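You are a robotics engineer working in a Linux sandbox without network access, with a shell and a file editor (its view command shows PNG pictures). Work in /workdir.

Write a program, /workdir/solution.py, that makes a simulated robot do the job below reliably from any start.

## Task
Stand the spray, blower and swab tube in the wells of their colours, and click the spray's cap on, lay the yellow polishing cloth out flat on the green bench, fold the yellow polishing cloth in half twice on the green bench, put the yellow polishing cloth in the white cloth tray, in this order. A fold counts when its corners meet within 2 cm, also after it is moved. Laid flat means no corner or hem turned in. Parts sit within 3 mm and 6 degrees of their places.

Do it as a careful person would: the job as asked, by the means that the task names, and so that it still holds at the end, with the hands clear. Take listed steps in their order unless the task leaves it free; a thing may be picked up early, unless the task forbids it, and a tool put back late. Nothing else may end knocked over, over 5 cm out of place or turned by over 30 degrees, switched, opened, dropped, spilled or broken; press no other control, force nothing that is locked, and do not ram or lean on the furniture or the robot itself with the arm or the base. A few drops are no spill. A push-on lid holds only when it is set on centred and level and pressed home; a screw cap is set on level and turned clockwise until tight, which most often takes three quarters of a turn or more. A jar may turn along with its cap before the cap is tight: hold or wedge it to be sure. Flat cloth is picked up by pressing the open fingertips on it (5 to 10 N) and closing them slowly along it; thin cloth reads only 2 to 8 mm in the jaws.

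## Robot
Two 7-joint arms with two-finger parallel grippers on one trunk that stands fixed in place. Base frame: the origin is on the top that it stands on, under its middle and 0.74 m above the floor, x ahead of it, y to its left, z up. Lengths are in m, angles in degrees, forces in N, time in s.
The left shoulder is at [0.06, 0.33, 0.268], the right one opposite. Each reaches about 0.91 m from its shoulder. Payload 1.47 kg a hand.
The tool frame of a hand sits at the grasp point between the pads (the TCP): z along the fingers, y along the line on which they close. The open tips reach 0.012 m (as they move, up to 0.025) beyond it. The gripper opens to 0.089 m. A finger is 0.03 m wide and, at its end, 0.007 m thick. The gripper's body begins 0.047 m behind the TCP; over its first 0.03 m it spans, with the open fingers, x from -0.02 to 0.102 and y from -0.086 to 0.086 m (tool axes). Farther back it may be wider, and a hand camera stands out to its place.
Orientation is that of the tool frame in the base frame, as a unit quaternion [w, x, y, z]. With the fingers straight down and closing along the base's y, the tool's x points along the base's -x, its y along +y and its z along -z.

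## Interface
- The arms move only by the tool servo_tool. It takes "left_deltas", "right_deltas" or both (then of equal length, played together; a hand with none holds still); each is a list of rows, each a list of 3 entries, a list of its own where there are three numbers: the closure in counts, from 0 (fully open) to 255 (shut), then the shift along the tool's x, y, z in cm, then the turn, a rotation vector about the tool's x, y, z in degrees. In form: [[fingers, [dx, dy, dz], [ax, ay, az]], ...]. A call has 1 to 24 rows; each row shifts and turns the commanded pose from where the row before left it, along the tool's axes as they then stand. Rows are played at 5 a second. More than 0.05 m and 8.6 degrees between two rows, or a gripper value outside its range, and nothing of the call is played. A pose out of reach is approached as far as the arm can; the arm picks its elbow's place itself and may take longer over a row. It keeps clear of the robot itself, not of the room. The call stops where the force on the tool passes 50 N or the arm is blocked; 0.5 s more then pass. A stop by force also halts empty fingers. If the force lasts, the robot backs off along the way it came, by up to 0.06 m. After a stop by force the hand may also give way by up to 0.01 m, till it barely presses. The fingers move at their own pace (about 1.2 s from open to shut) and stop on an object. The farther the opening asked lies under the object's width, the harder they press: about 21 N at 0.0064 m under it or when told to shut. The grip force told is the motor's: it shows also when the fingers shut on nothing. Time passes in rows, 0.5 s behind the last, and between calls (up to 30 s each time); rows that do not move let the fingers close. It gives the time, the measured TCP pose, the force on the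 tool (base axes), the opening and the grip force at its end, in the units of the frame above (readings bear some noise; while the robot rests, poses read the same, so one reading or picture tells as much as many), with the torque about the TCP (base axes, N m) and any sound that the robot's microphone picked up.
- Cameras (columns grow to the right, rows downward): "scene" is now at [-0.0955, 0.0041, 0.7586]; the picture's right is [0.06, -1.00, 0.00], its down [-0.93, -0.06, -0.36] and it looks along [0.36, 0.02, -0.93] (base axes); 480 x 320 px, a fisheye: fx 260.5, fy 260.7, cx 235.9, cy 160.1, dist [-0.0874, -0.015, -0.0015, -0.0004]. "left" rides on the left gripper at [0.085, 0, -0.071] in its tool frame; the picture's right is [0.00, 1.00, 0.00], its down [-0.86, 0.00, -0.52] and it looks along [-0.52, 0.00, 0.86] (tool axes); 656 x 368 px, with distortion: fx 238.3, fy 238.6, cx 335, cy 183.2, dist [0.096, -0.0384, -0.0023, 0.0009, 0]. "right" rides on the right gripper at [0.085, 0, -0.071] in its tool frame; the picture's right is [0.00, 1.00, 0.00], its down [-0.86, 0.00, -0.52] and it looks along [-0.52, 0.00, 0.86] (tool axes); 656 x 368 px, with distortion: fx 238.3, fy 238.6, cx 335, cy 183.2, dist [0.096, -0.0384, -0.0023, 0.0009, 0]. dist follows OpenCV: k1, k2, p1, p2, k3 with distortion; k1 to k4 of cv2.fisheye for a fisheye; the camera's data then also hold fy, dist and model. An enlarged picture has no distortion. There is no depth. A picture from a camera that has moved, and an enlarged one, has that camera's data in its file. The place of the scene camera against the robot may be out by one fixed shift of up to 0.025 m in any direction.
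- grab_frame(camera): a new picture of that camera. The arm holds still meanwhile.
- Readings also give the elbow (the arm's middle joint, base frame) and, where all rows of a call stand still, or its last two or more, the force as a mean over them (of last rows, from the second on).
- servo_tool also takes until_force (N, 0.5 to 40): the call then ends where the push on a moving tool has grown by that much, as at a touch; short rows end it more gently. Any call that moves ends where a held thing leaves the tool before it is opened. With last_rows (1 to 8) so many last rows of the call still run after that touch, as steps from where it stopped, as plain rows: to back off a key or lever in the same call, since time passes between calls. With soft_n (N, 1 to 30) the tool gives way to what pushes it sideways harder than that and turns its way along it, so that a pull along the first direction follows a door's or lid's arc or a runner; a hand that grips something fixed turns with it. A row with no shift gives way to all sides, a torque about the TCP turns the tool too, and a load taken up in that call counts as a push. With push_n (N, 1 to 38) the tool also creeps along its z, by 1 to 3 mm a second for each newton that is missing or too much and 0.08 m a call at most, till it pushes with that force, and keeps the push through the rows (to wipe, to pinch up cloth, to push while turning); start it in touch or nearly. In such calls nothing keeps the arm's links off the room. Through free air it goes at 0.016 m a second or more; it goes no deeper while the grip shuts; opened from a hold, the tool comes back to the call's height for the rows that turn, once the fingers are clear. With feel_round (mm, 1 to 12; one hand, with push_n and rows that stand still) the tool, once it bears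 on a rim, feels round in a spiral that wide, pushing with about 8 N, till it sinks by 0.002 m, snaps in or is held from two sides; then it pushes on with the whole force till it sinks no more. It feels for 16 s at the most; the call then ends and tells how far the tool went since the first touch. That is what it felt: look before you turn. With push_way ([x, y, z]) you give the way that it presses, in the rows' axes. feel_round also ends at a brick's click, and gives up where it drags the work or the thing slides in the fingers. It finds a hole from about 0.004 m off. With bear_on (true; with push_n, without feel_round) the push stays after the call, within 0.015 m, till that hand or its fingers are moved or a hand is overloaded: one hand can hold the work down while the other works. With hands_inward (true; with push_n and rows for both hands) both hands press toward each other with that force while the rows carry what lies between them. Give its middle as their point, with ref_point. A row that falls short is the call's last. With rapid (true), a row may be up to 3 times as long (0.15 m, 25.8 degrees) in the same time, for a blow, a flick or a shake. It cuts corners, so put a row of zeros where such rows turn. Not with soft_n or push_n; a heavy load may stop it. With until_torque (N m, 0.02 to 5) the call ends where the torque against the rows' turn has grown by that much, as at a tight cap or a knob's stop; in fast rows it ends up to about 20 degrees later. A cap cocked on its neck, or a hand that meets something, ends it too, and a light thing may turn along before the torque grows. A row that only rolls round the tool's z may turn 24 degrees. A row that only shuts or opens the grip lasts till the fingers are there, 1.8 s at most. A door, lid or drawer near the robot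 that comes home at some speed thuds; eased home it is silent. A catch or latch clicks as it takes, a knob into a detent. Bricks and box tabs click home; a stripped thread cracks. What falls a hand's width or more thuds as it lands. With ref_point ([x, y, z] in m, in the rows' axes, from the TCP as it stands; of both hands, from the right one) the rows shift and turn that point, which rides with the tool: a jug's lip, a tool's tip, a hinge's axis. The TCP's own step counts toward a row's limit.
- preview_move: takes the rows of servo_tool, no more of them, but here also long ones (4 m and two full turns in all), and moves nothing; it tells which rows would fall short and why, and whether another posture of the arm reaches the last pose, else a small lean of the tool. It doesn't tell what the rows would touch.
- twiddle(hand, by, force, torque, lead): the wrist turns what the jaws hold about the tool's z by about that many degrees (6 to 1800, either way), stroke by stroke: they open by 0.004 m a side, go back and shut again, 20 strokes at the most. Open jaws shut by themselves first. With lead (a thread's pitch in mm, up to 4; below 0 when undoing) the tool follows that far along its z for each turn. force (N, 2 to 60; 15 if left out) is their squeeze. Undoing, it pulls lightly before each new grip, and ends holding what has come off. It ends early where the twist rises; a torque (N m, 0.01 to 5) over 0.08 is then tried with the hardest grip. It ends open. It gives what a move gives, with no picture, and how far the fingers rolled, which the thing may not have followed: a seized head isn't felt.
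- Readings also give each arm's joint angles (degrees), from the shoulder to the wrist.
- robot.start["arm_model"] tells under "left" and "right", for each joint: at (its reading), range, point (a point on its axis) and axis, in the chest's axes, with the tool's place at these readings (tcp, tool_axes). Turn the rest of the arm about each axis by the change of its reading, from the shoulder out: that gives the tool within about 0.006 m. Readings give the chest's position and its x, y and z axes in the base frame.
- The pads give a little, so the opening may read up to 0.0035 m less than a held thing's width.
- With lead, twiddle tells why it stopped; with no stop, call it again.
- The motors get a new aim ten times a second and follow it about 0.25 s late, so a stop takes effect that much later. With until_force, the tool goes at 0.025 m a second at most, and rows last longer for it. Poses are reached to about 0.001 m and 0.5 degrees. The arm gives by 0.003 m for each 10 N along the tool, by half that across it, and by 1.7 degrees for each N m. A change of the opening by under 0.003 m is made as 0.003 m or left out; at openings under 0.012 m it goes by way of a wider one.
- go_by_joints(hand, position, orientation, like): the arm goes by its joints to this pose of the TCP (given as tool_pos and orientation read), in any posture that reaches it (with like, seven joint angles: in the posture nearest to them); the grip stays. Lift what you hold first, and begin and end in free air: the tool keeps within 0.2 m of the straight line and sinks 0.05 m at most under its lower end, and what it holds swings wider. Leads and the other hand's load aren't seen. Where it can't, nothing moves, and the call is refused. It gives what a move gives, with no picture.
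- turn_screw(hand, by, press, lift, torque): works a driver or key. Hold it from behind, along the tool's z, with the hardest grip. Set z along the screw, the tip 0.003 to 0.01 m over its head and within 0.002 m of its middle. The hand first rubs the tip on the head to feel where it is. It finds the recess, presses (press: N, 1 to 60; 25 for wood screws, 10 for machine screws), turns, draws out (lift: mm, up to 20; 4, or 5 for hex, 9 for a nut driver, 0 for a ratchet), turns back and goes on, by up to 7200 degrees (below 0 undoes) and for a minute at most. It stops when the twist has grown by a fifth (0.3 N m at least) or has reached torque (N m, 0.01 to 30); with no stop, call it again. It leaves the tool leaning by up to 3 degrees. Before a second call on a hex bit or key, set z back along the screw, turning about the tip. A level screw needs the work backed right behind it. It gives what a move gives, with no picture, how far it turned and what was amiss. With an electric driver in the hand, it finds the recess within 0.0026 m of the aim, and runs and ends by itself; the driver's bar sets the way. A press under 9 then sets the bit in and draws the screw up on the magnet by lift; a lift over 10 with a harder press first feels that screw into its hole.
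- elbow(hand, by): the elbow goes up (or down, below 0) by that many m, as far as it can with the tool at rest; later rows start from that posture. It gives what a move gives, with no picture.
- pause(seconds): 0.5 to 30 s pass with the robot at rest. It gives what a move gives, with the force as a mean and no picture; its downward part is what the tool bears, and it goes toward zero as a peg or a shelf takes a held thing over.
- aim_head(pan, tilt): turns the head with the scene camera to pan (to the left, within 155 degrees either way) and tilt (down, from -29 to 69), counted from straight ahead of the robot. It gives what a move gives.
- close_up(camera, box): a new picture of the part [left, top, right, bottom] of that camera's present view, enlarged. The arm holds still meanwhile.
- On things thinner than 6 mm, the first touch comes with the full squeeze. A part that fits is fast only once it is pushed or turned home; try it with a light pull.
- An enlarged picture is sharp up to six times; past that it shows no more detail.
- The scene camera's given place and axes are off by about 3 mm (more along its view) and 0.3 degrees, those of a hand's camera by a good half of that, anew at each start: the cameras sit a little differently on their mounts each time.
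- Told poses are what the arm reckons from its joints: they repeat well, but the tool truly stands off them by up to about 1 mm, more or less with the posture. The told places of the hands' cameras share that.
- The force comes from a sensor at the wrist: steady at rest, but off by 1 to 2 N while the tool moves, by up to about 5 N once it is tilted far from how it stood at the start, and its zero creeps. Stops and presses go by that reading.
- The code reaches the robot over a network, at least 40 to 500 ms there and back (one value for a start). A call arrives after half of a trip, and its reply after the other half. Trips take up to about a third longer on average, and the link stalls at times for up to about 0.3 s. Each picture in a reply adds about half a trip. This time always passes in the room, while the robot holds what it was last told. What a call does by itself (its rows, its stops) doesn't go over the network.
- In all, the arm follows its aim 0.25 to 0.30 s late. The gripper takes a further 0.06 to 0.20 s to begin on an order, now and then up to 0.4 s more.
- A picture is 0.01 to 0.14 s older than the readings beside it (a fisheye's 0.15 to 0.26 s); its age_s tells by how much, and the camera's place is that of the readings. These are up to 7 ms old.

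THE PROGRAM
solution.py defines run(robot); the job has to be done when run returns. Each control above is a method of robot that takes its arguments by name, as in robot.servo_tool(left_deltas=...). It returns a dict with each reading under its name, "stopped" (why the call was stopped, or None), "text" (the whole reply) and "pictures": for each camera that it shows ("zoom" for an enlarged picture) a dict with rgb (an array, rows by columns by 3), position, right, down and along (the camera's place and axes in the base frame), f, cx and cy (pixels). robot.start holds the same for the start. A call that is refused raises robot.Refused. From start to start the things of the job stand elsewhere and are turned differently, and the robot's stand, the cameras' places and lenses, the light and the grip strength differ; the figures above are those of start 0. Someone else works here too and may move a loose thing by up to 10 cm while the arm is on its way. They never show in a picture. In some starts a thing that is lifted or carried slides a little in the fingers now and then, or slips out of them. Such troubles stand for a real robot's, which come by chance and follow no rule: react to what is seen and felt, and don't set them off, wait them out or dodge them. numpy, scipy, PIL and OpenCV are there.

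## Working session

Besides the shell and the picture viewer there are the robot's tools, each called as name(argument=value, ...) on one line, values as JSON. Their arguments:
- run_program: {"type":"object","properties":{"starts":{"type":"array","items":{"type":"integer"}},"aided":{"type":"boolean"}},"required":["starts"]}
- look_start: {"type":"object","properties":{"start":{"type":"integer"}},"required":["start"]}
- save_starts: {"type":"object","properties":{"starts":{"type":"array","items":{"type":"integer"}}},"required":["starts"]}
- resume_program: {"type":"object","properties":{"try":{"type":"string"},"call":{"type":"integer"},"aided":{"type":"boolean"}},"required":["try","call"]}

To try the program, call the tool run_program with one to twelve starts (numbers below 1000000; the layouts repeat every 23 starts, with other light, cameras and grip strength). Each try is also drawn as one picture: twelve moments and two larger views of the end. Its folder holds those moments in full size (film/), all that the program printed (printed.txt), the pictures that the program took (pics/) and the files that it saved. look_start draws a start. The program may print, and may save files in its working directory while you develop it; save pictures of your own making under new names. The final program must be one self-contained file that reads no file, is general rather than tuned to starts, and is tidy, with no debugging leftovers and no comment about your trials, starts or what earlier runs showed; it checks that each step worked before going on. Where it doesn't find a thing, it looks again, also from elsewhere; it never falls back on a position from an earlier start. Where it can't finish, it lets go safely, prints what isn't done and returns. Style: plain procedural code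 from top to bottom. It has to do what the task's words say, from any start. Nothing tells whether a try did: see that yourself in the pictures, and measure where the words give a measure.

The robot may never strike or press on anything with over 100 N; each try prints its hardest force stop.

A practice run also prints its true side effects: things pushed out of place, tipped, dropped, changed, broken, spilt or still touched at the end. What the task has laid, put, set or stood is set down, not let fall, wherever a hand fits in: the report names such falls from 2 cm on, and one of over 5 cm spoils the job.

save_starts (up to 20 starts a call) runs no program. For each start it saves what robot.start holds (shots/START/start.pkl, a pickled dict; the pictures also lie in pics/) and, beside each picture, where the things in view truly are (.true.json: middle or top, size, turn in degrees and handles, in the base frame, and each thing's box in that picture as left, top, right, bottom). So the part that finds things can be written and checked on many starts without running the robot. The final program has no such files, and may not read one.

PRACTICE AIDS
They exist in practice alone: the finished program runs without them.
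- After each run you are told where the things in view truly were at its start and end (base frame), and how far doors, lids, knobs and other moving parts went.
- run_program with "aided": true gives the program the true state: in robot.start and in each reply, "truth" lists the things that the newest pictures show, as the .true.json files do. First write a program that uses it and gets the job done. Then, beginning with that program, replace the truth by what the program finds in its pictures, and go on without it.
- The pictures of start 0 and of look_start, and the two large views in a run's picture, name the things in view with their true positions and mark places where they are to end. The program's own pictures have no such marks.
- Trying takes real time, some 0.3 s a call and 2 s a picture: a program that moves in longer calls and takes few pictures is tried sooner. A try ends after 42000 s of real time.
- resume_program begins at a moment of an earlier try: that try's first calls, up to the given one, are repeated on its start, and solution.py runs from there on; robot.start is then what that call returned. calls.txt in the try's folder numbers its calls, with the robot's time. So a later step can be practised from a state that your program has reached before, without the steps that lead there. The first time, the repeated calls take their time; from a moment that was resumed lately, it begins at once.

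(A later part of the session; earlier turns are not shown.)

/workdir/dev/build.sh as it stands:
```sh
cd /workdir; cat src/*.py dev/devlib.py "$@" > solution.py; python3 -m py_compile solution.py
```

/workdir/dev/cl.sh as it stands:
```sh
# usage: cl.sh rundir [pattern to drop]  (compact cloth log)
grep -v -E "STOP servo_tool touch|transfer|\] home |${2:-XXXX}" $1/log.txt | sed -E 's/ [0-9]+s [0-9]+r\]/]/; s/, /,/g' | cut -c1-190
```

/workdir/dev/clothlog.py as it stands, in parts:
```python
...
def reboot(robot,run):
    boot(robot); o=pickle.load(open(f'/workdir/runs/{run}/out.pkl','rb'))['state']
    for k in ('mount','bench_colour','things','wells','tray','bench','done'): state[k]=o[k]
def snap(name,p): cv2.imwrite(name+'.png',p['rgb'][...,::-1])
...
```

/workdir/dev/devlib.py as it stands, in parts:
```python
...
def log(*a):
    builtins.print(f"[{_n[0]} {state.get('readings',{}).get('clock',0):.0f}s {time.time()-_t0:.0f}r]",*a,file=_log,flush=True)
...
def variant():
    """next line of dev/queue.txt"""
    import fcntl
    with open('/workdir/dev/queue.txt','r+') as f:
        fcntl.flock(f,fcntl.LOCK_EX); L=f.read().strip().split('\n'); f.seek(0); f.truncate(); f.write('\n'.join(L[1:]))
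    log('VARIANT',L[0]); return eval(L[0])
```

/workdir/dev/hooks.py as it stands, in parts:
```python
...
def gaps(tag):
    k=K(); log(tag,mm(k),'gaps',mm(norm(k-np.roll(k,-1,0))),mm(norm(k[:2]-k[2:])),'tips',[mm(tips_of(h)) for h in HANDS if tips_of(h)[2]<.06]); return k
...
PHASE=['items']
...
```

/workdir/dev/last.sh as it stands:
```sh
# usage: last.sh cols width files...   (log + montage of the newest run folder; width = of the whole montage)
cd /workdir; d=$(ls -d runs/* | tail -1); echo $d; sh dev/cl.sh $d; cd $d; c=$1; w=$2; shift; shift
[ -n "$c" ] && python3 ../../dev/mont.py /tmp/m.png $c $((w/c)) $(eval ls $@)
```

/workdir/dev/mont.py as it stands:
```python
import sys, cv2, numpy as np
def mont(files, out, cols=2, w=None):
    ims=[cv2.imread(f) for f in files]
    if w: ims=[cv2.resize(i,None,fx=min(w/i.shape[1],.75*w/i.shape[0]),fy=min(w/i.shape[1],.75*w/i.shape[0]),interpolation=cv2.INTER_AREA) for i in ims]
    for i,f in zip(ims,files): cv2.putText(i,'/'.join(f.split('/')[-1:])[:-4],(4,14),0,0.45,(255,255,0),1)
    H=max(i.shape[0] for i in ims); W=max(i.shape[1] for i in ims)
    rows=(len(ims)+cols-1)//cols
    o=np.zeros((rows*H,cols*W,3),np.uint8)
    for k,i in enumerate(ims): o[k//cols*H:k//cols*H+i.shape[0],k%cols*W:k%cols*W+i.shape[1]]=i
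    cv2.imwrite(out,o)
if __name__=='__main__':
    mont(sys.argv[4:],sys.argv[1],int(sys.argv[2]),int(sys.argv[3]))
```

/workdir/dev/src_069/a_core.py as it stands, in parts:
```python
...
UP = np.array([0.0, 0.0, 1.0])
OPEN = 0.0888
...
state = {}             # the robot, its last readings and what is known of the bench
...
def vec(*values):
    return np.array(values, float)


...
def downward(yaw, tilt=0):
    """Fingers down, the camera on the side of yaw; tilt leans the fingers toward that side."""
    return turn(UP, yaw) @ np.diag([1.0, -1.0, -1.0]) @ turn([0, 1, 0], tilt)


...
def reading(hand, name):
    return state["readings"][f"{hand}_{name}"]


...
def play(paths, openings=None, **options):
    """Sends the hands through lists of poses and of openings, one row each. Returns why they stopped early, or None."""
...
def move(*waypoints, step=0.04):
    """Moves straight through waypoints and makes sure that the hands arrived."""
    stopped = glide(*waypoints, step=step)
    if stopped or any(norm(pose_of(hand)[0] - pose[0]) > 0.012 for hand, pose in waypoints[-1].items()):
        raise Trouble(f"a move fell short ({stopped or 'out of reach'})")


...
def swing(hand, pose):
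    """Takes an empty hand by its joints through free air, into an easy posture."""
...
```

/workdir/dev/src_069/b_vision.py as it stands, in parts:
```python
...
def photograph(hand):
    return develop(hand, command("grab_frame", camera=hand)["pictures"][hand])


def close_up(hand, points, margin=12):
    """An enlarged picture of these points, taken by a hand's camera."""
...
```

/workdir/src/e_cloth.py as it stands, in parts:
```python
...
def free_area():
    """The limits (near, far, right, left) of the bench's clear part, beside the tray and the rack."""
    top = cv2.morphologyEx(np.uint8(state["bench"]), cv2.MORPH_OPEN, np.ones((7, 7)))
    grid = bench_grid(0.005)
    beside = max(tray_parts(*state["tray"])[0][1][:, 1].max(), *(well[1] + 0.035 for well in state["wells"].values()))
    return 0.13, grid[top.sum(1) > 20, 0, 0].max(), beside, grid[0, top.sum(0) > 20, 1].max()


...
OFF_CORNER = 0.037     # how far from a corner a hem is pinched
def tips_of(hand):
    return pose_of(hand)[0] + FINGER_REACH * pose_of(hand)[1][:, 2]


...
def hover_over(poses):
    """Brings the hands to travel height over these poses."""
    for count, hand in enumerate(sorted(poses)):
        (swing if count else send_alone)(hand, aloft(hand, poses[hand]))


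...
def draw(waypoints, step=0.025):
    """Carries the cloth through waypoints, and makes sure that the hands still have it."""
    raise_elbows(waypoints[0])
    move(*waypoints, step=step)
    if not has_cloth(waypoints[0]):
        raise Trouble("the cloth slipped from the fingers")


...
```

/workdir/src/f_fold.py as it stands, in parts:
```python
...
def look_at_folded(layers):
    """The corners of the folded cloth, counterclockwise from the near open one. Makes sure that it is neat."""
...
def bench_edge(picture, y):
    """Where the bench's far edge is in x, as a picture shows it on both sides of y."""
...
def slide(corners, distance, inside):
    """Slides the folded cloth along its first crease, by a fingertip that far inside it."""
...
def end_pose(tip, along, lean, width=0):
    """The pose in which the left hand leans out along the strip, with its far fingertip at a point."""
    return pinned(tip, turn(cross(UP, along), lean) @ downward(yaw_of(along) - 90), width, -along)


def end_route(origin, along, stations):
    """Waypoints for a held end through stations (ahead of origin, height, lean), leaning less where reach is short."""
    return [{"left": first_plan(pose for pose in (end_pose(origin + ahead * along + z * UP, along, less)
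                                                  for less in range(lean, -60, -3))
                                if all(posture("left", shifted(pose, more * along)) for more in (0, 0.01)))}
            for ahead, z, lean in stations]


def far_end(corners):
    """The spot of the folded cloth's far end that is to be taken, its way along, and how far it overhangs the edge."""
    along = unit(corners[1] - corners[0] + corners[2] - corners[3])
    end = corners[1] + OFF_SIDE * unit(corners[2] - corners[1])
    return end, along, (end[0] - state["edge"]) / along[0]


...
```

resume_program(try="069_start8", call=213, aided=true)

```text
start 8: the program ran to its end; ended at 658 s after 115 calls; force stops 0; side effects: none; picture: runs/074_start8/film.png
truly, at the start (base frame, m): cleaner spray middle [0.206, -0.312, 0.055], turned 63.0 degrees; dust blower middle [0.328, -0.324, 0.063], turned -52.0 degrees; swab tube middle [0.465, -0.325, 0.045], turned -62.0 degrees; spray cap middle [0.138, -0.251, 0.015], turned 120.0 degrees; yellow polishing cloth middle [0.368, 0.213, 0.02], its own corners [[0.439, 0.17, 0.001], [0.473, 0.241, 0.009], [0.273, 0.253, 0.001], [0.362, 0.115, 0.001]], 23% lying open; green bench top [0.21, 0.05, 0.0], turned 90.0 degrees; white cloth tray top [0.43, -0.17, 0.004], turned 90.0 degrees; white cloth tray middle [0.43, -0.17, 0.013], turned 90.0 degrees
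truly, at the end (base frame, m): cleaner spray middle [0.241, -0.199, 0.06], turned 63.0 degrees; dust blower middle [0.24, -0.135, 0.068], turned -52.0 degrees; swab tube middle [0.241, -0.074, 0.05], turned -32.0 degrees; spray cap middle [0.241, -0.199, 0.106], turned 120.0 degrees; yellow polishing cloth middle [0.427, -0.174, 0.009], its own corners [[0.521, -0.244, 0.011], [0.497, -0.2, 0.008], [0.515, -0.237, 0.013], [0.508, -0.239, 0.005]], 25% lying open; green bench top [0.21, 0.05, 0.0], turned 90.0 degrees; white cloth tray top [0.43, -0.17, 0.004], turned 90.0 degrees; white cloth tray middle [0.43, -0.17, 0.013], turned 90.0 degrees; red test lead middle [0.258, 0.66, 0.003]; red plug middle [0.131, 0.634, 0.006], turned 90.0 degrees; red plug middle [0.131, 0.686, 0.006], turned 90.0 degrees; yellow test lead middle [0.258, 0.776, 0.003]; yellow plug middle [0.134, 0.75, 0.006], turned 90.0 degrees; yellow plug middle [0.134, 0.802, 0.006], turned 90.0 degrees
```

resume_program(try="069_start10", call=251, aided=true)

```text
start 10: the program crashed; ended at 522 s after 27 calls; force stops 0; side effects: polishing cloth is still touched; picture: runs/075_start10/film.png
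truly, at the start (base frame, m): cleaner spray middle [0.314, -0.363, 0.055], turned -36.0 degrees; dust blower middle [0.551, -0.38, 0.063], turned -41.0 degrees; swab tube middle [0.482, -0.378, 0.045], turned -113.0 degrees; spray cap middle [0.38, -0.385, 0.015], turned -95.0 degrees; yellow polishing cloth middle [0.341, 0.171, 0.017], its own corners [[0.399, 0.141, 0.001], [0.453, 0.197, 0.004], [0.281, 0.252, 0.001], [0.294, 0.036, 0.002]], 26% lying open; green bench top [0.21, 0.0, 0.0], turned 90.0 degrees; white cloth tray top [0.43, -0.22, 0.004], turned 90.0 degrees; white cloth tray middle [0.43, -0.22, 0.013], turned 90.0 degrees
truly, at the end (base frame, m): cleaner spray middle [0.241, -0.25, 0.06], turned -36.0 degrees; dust blower middle [0.241, -0.186, 0.068], turned -41.0 degrees; swab tube middle [0.241, -0.126, 0.05], turned -83.0 degrees; spray cap middle [0.241, -0.25, 0.106], turned -95.0 degrees; yellow polishing cloth middle [0.498, 0.102, 0.012], its own corners [[0.569, 0.059, 0.065], [0.563, 0.061, 0.061], [0.595, 0.021, 0.01], [0.587, 0.017, 0.003]], 28% lying open; green bench top [0.21, 0.0, 0.0], turned 90.0 degrees; white cloth tray top [0.43, -0.22, 0.004], turned 90.0 degrees; white cloth tray middle [0.43, -0.22, 0.013], turned 90.0 degrees
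Traceback (most recent call last):
  File "solution.py", line 1836, in run
    fold_crosswise(look_at_folded(2))
    ~~~~~~~~~~~~~~^^^^^^^^^^^^^^^^^^^
  File "solution.py", line 1795, in w
    r=g(*a,**k); f(r,*a); return r
  File "solution.py", line 1800, in w
    f(*a); return g(*a,**k)
                  ~^^^^^^^^
  File "solution.py", line 1566, in fold_crosswise
    raise Trouble("the strip's lower half did not lie well")
<run_path>.Trouble: the strip's lower half did not lie well
```

```bash
cd /workdir; for d in 072_start8 073_start8 074_start8 075_start10; do echo $d; sh dev/cl.sh runs/$d "==" | cut -c1-150; done
```

```text
072_start8
[0] VARIANT '069_start8',.024
[7] corner [-1,-1] truth-found [[1,-1,1]]
[12] pinch left 0.0029
[14] corner [-2,1] truth-found [[-2,0,1]]
[19] pinch right 0.0029
[21] ELBOW left [-0.084,0.2688,0.5209] [-8.0,-37.4,50.7,121.4,28.2,85.2,33.3] [0.248,0.0048,0.3124]
[25] corner [-7,1] truth-found [[2,1,1]]
[26] corner [-1,5] truth-found [[-1,2,3]]
[29] held [[587,86,3],[589,60,4],[218,56,1],[222,82,3]] gaps [26,371,26,365] [370,368] tips [[243,98,5],[562,101,5]]
[36] ELBOW left [-0.0728,0.38,0.5299] [29.1,-37.5,23.4,146.2,14.8,69.6,43.6] [0.2248,0.0785,0.2338]
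[37] FOLD1 [[585,55,3],[588,53,2],[218,50,1],[224,51,6]] gaps [4,370,8,361] [367,364] tips []
[38] ELBOW left [-0.0718,0.3801,0.5302] [29.1,-37.5,23.3,146.2,14.8,69.6,43.6] [0.225,0.0787,0.2338]
[42] shape [147,368,144,382] 8 open 0.5 [[208,199],[221,53],[589,55],[590,199]]
[51] slid 45 [[619,49,1],[623,49,-1],[252,73,1],[258,74,6]] gaps [4,372,8,362] [368,366] tips [[565,186,41]]
[55] shape [367,146,380,146] 6 open 0.51 [[255,75],[621,49],[635,194],[256,221]]
[61] slid 7 [[623,47,-1],[626,47,-4],[256,76,1],[262,77,6]] gaps [4,371,8,362] [368,365] tips [[597,184,41]]
[65] shape [368,146,378,146] 11 open 0.51 [[259,78],[625,47],[638,193],[261,224]]
[75] clamp True 0.0108
[76] clamped [[629,50,19],[635,55,-1],[261,77,1],[269,77,4]] gaps [21,375,9,361] [369,367] tips [[616,113,5]]
[80] corner [-5,-17] truth-found [[-3,-1,1]]
[84] FOLD2 [[612,36,2],[469,175,10],[639,135,-48],[604,27,1]] gaps [200,184,124,12] [114,201] tips [[602,94,51]]
[94] shape [142,191,188,192] 11 open 0.29 [[444,172],[419,33],[610,30],[631,217]]
073_start8
[0] VARIANT '069_start8',.024
[7] corner [0,-1] truth-found [[0,-1,1]]
[12] pinch left 0.0029
[14] corner [-3,1] truth-found [[-2,0,1]]
[19] pinch right 0.0032
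[21] ELBOW left [-0.0897,0.2649,0.5172] [-8.9,-38.9,50.9,121.8,29.4,85.8,32.0] [0.2458,0.0059,0.3124]
[25] corner [-5,1] truth-found [[4,1,1]]
[26] corner [2,5] truth-found [[-1,2,3]]
[29] held [[589,85,2],[592,62,2],[222,56,1],[240,75,5]] gaps [23,370,26,349] [368,352] tips [[246,98,5],[565,101,5]]
[36] FOLD1 [[587,55,2],[592,57,2],[221,51,1],[231,50,5]] gaps [5,371,11,356] [366,361] tips []
[41] shape [145,368,144,384] 9 open 0.49 [[208,198],[225,54],[593,57],[592,200]]
[50] slid 41 [[617,49,1],[623,51,0],[249,73,1],[259,71,5]] gaps [6,375,11,359] [369,365] tips [[566,188,41]]
[54] shape [369,145,380,146] 6 open 0.51 [[254,73],[622,51],[632,195],[252,219]]
[60] slid 7 [[620,47,0],[627,50,-2],[254,76,1],[264,75,5]] gaps [8,374,11,357] [367,364] tips [[593,186,40]]
[64] shape [368,146,379,146] 8 open 0.5 [[257,76],[624,49],[637,194],[258,222]]
[69] clamp True 0.0032
[70] clamped [[631,47,20],[634,58,14],[262,77,1],[274,76,5]] gaps [13,373,13,358] [371,361] tips [[615,115,5]]
[74] corner [-10,-6] truth-found [[0,3,1],[-1,1,7]]
[78] FOLD2 [[603,45,3],[603,53,6],[594,43,3],[594,45,1]] gaps [9,14,3,9] [9,13] tips [[596,108,51]]
[88] shape [190,149,183,151] 5 open 0.25 [[411,40],[602,41],[600,190],[417,191]]
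[95] slid 33 [[633,44,-3],[634,52,-2],[625,42,-2],[623,44,-6]] gaps [8,13,5,10] [8,14] tips [[575,117,43]]
[99] shape [194,149,184,151] 11 open 0.26 [[444,42],[638,39],[636,188],[452,193]]
[109] clamp True 0.0148
[110] clamped [[640,49,11],[644,58,14],[634,48,7],[634,52,-7]] gaps [10,16,15,19] [7,24] tips [[616,104,7]]
[115] END [[531,-238,25],[532,-231,10],[520,-239,7],[518,-237,5]] gaps [17,15,3,24] [21,16] tips [[504,-179,46]]
[120] shape [149,184,142,183] 10 open 0.26 [[342,-94],[344,-243],[528,-241],[525,-99]]
074_start8
[0] VARIANT '069_start8',.037
[7] corner [0,-1] truth-found [[0,-1,1]]
[12] pinch left 0.0029
[14] corner [-3,1] truth-found [[-2,1,1]]
[19] pinch right 0.004
[21] ELBOW left [-0.077,0.264,0.5239] [-9.9,-36.1,51.5,120.6,27.7,84.4,32.6] [0.2599,0.005,0.3124]
[25] corner [-14,6] truth-found [[2,2,1]]
[26] corner [-6,-3] truth-found [[-2,1,3]]
[28] held [[574,79,8],[584,54,4],[211,61,1],[216,89,3]] gaps [27,373,29,358] [364,370] tips [[251,103,6],[546,95,5]]
[36] FOLD1 [[582,62,7],[584,52,4],[211,51,1],[216,55,4]] gaps [11,373,7,366] [371,368] tips []
[41] shape [378,142,371,148] 8 open 0.5 [[213,52],[591,50],[579,191],[208,200]]
[50] slid 49 [[622,52,6],[623,45,1],[250,74,1],[255,77,4]] gaps [9,374,7,368] [373,369] tips [[554,180,42]]
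[54] shape [371,143,377,147] 8 open 0.51 [[251,74],[621,42],[635,185],[260,221]]
[60] slid 7 [[625,46,6],[625,41,-1],[254,78,1],[259,81,4]] gaps [9,373,7,368] [372,368] tips [[596,176,40]]
[64] shape [372,145,372,147] 12 open 0.51 [[255,78],[625,39],[635,184],[265,224]]
[69] clamp True 0.0036
[70] clamped [[637,46,27],[635,50,11],[265,77,1],[270,80,4]] gaps [17,371,7,369] [374,366] tips [[616,106,6]]
[74] corner [-13,-15] truth-found [[-5,0,1],[-1,5,8]]
[78] FOLD2 [[609,30,11],[586,66,5],[596,26,6],[591,23,1]] gaps [43,41,8,22] [14,43] tips [[595,88,51]]
[88] shape [151,191,146,180] 6 open 0.25 [[422,175],[415,24],[607,24],[601,169]]
[95] slid 30 [[638,28,9],[616,64,4],[626,25,5],[621,21,1]] gaps [42,40,8,20] [13,43] tips [[574,98,43]]
[99] shape [191,147,182,150] 8 open 0.26 [[446,22],[637,21],[633,168],[451,173]]
[104] clamp True 0.0048
[105] clamped [[632,23,43],[616,66,7],[631,28,14],[631,27,-2]] gaps [58,41,16,45] [29,43] tips [[616,86,7]]
[110] END [[521,-244,10],[497,-200,8],[515,-237,13],[508,-239,5]] gaps [50,41,11,15] [10,41] tips [[504,-178,48]]
[115] shape [148,190,148,184] 9 open 0.25 [[332,-99],[332,-247],[522,-243],[516,-95]]
075_start10
[0] VARIANT '069_start10',.037
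[4] shape [375,147,376,144] 5 open 0.51 [[249,71],[622,47],[631,193],[256,214]]
[13] slid 9 [[623,50,-1],[629,48,-5],[256,75,1],[267,74,6]] gaps [7,374,12,357] [368,363] tips [[594,184,40]]
[17] shape [373,147,373,143] 9 open 0.51 [[256,74],[628,46],[636,193],[264,217]]
[22] clamp True 0.0043
[23] clamped [[634,52,17],[633,60,13],[262,75,1],[273,74,5]] gaps [9,371,12,362] [373,360] tips [[616,112,7]]
[27] corner [-7,-29] truth-found [[-10,0,3],[-2,4,10]]
```

```bash
cd /workdir
cat >> dev/hooks.py <<'E'
def watch(x=None):
    x=free_area()[1] if x is None else x
    state['opening']['right']=OPEN; swing('right',(vec(x-.01,-.16,.24),downward(-90,-35))); move({'right':(vec(x,-.07,.075),downward(-90,-48))}); photograph('right')
def side(name,point=None,r=.035):
    t=tips_of('left') if point is None else point
    snap(name,close_up('right',[t+[a*r,0,b*r*.5+.005] for a in(-1,1) for b in(-1,1)],0))
E
cat > dev/e37.py <<'E'
def run(robot):
    global OVERHANG
    OVERHANG,layers=variant()
    reboot(robot,'069_start10'); PHASE[0]='fold2'
    corners=look_at_folded(2); state["edge"]=bench_edge(photograph("left"), corners[1][1])
    short = OVERHANG - far_end(corners)[2]
    if short>.003: slide(corners,short+.001,.012); corners=look_at_folded(2)
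    end, along, overhang = far_end(corners); spot = end - overhang * along; lean=25; log('overhang',overhang)
    deep = 0.01 - 0.08 * np.sin(np.radians(lean))
    path=[end_pose(spot + out * along + z * UP, along, lean, 0.08) for out, z in ((0.044, 0.03), (0.044, deep), (0.02, deep), (0.011, -0.008), (0.005, 0.002))]
    hover_over({"left": path[0]}); state["opening"]["left"] = 0.08; watch()
    move({"left": path[0]}); move({"left": path[1]}, step=0.012)
    for k in (2,3,4): move({"left": path[k]}, step=0.005); side(f's{k}',spot)
    for k,widths in enumerate((np.linspace(.08,.03,11),np.linspace(.025,.02,2),np.linspace(.016,.012,2),[0]*4)):
        play({"left": [end_pose(spot + 0.005 * along + (0.005 - width / 27) * UP, along, lean, width) for width in widths]},widths); side(f's{k+5}',spot); log(reading('left','width'),reading('left','finger_force'))
    gaps('k'); draw(end_route(spot, along, ((-0.02, 0.06, 15),))); side('s9'); side('s9b',r=.07)
E
sh dev/build.sh dev/clothlog.py dev/hooks.py dev/e37.py; printf ".023,2\n" > dev/queue.txt
```

```text
(no output)
```

resume_program(try="069_start10", call=251, aided=true)

```text
start 10: the program ran to its end; ended at 520 s after 39 calls; force stops 0; side effects: polishing cloth is still touched; picture: runs/076_start10/film.png
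truly, at the start (base frame, m): cleaner spray middle [0.314, -0.363, 0.055], turned -36.0 degrees; dust blower middle [0.551, -0.38, 0.063], turned -41.0 degrees; swab tube middle [0.482, -0.378, 0.045], turned -113.0 degrees; spray cap middle [0.38, -0.385, 0.015], turned -95.0 degrees; yellow polishing cloth middle [0.341, 0.171, 0.017], its own corners [[0.399, 0.141, 0.001], [0.453, 0.197, 0.004], [0.281, 0.252, 0.001], [0.294, 0.036, 0.002]], 26% lying open; green bench top [0.21, 0.0, 0.0], turned 90.0 degrees; white cloth tray top [0.43, -0.22, 0.004], turned 90.0 degrees; white cloth tray middle [0.43, -0.22, 0.013], turned 90.0 degrees
truly, at the end (base frame, m): cleaner spray middle [0.241, -0.25, 0.06], turned -36.0 degrees; dust blower middle [0.241, -0.186, 0.068], turned -41.0 degrees; swab tube middle [0.241, -0.126, 0.05], turned -83.0 degrees; spray cap middle [0.241, -0.25, 0.106], turned -95.0 degrees; yellow polishing cloth middle [0.449, 0.132, 0.014], its own corners [[0.614, 0.059, 0.063], [0.619, 0.059, 0.062], [0.261, 0.076, 0.001], [0.272, 0.075, 0.005]], 47% lying open; green bench top [0.21, 0.0, 0.0], turned 90.0 degrees; white cloth tray top [0.43, -0.22, 0.004], turned 90.0 degrees; white cloth tray middle [0.43, -0.22, 0.013], turned 90.0 degrees
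```

```bash
cd /workdir && sh dev/last.sh 3 1800 's?*.png'
```

```text
runs/076_start10
[0] VARIANT .023,2
[4] shape [375,147,376,144] 5 open 0.51 [[249,71],[623,47],[631,193],[256,214]]
[11] slid 9 [[623,50,-1],[628,47,-4],[255,75,1],[266,74,6]] gaps [7,374,12,358] [369,363] tips [[594,183,41]]
[15] shape [374,147,373,143] 8 open 0.51 [[255,74],[628,45],[636,192],[264,217]]
[15] overhang 0.02066383399298008
[29] 0.03 0.0
[31] 0.0199 0.0
[33] 0.0132 11.1
[35] 0.012 27.0
[36] k [[631,49,11],[636,52,10],[261,76,1],[272,75,5]] gaps [6,376,12,360] [371,365] tips [[616,111,5],[610,-52,60]]
```

View /tmp/m.png

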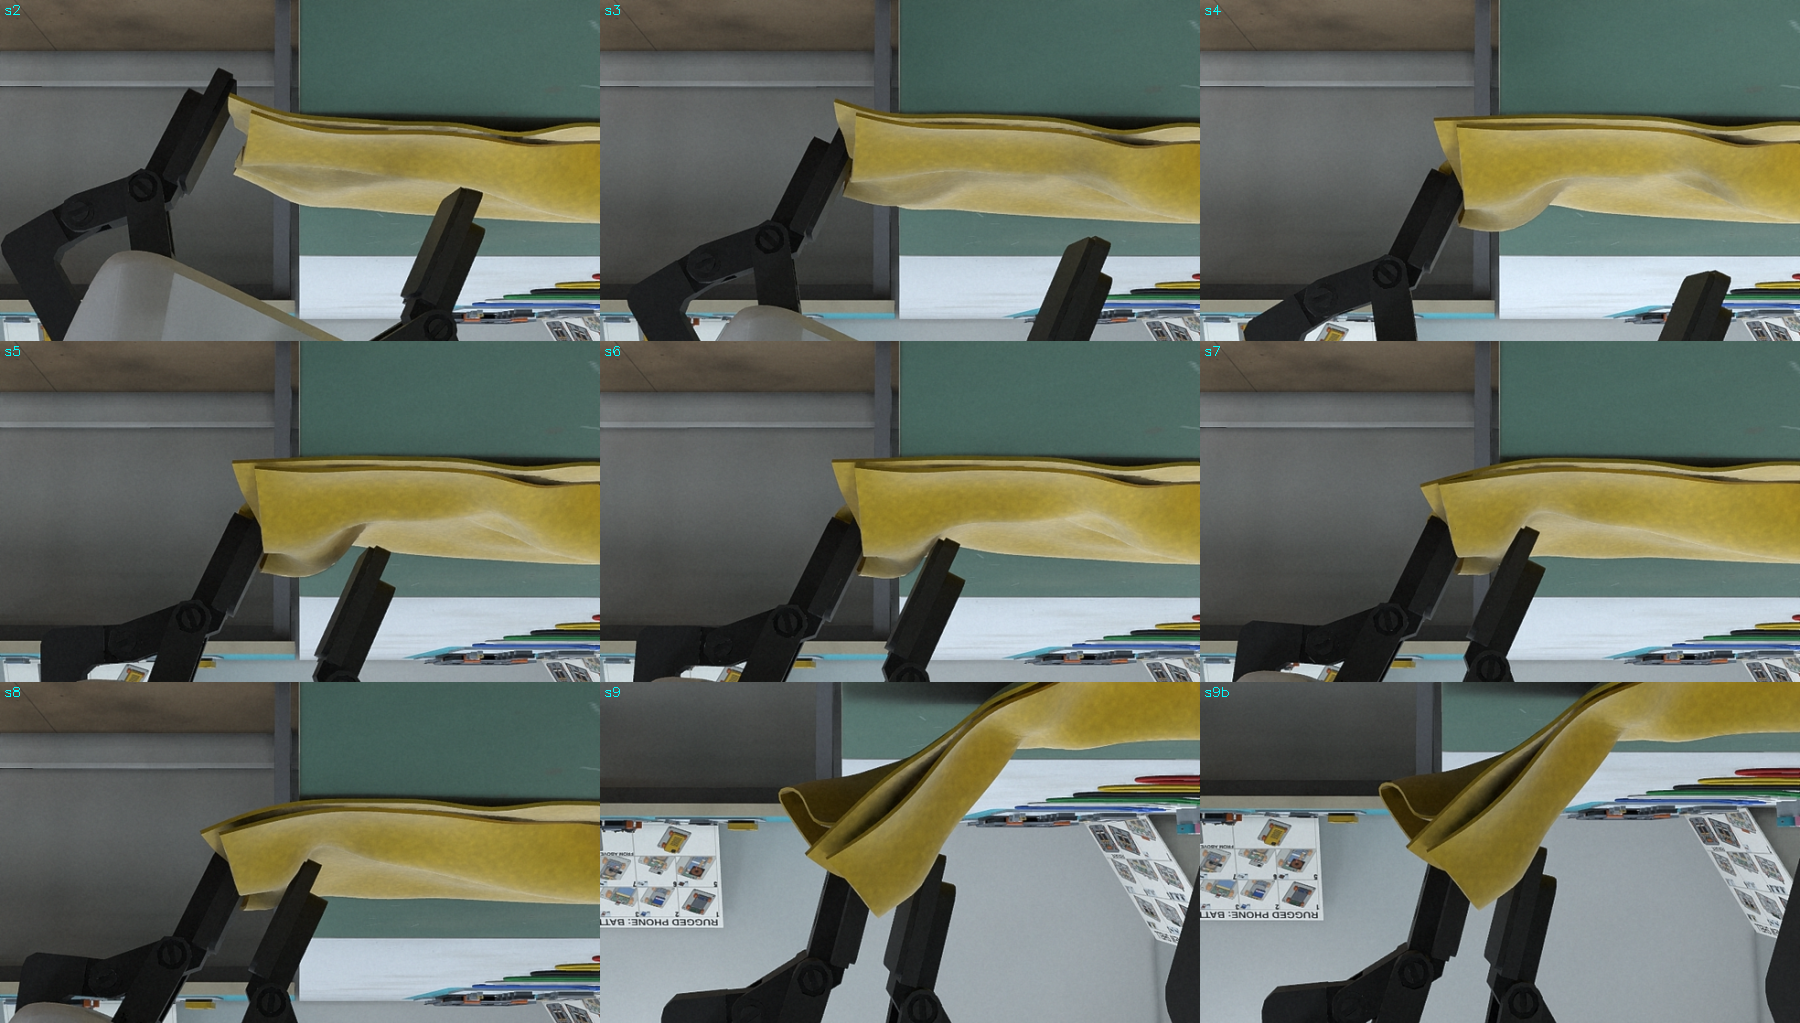

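```bash
cd /workdir
for d in runs/06[5-9]_* runs/07[2-5]_*; do awk -v d=$d '/== fold2/{p=1} /== (stow|spread)/{p=0} p&&/ clamp /{w=$NF} p&&/ shape /{s=$0} p&&/ corner /{sub(/.*open [0-9.]+ /,"",s); print d,w,$5,$6,s}' $d/log.txt; done | sed 's/, /,/g'
```

```text
runs/065_start1 0.0029 [0,0] [[247,67],[620,48],[629,194],[248,210]]
runs/067_start18 0.0032 [7,-13] [[247,198],[246,55],[626,57],[627,206]]
runs/067_start2 0.0029 [2,11] [[253,69],[621,51],[630,198],[247,213]]
runs/067_start4 0.003 [-1,-5] [[252,76],[624,59],[629,206],[250,222]]
runs/067_start9 0.003 [-1,-11] [[199,10],[570,-10],[582,134],[204,155]]
runs/069_start0 0.0036 [1,0] [[244,63],[621,45],[628,192],[250,205]]
runs/069_start1 0.0024 [2,1] [[251,65],[623,62],[631,207],[248,211]]
runs/069_start10 0.0029 [-9,-16] [[248,71],[622,47],[631,194],[255,214]]
runs/069_start10 0.0036 [4,5] [[249,66],[620,49],[631,195],[250,210]]
runs/069_start10 0.0089 [-8,-24] [[250,63],[621,43],[633,189],[252,207]]
runs/069_start3 0.0032 [5,-4] [[248,60],[621,47],[631,192],[247,206]]
runs/069_start5 0.0023 [-3,-22] [[251,66],[623,49],[631,196],[245,210]]
runs/069_start6 0.0029 [0,-12] [[252,72],[623,51],[631,197],[251,216]]
runs/069_start7 0.0027 [1,8] [[202,13],[568,-5],[582,140],[197,157]]
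runs/069_start8 0.0044 [1,-1] [[250,62],[619,32],[633,178],[254,207]]
runs/072_start8 0.0108 [-5,-17] [[259,78],[625,47],[638,193],[261,224]]
runs/073_start8 0.0032 [-10,-6] [[257,76],[624,49],[637,194],[258,222]]
runs/074_start8 0.0036 [-13,-15] [[255,78],[625,39],[635,184],[265,224]]
runs/075_start10 0.0043 [-7,-29] [[256,74],[628,46],[636,193],[264,217]]
```

```bash
cd /workdir; wc -l src/*.py; ls dev | head -100
```

```text
  250 src/a_core.py
  171 src/b_vision.py
  235 src/c_bench.py
  315 src/d_items.py
  409 src/e_cloth.py
  225 src/f_fold.py
   62 src/z_main.py
 1667 total
base.py
build.sh
cl.sh
clothlog.py
devlib.py
e1.py
e10.py
e11.py
e12.py
e13.py
e14.py
e15.py
e16.py
e17.py
e18.py
e19.py
e2.py
e20.py
e21.py
e22.py
e23.py
e24.py
e25.py
e26.py
e27.py
e28.py
e29.py
e3.py
e30.py
e31.py
e32.py
e33.py
e34.py
e35.py
e36.py
e37.py
e4.py
e5.py
e6.py
e7.py
e8.py
e9.py
heaptest.py
hooks.py
kin.py
last.sh
mk.sh
model.py
mont.py
off.py
ov.py
plantest.py
queue.txt
redo.py
see.sh
src_051
src_060
src_065
src_069
src_old
sum.sh
t_kin.py
v1.py
views.py
vis.py
```

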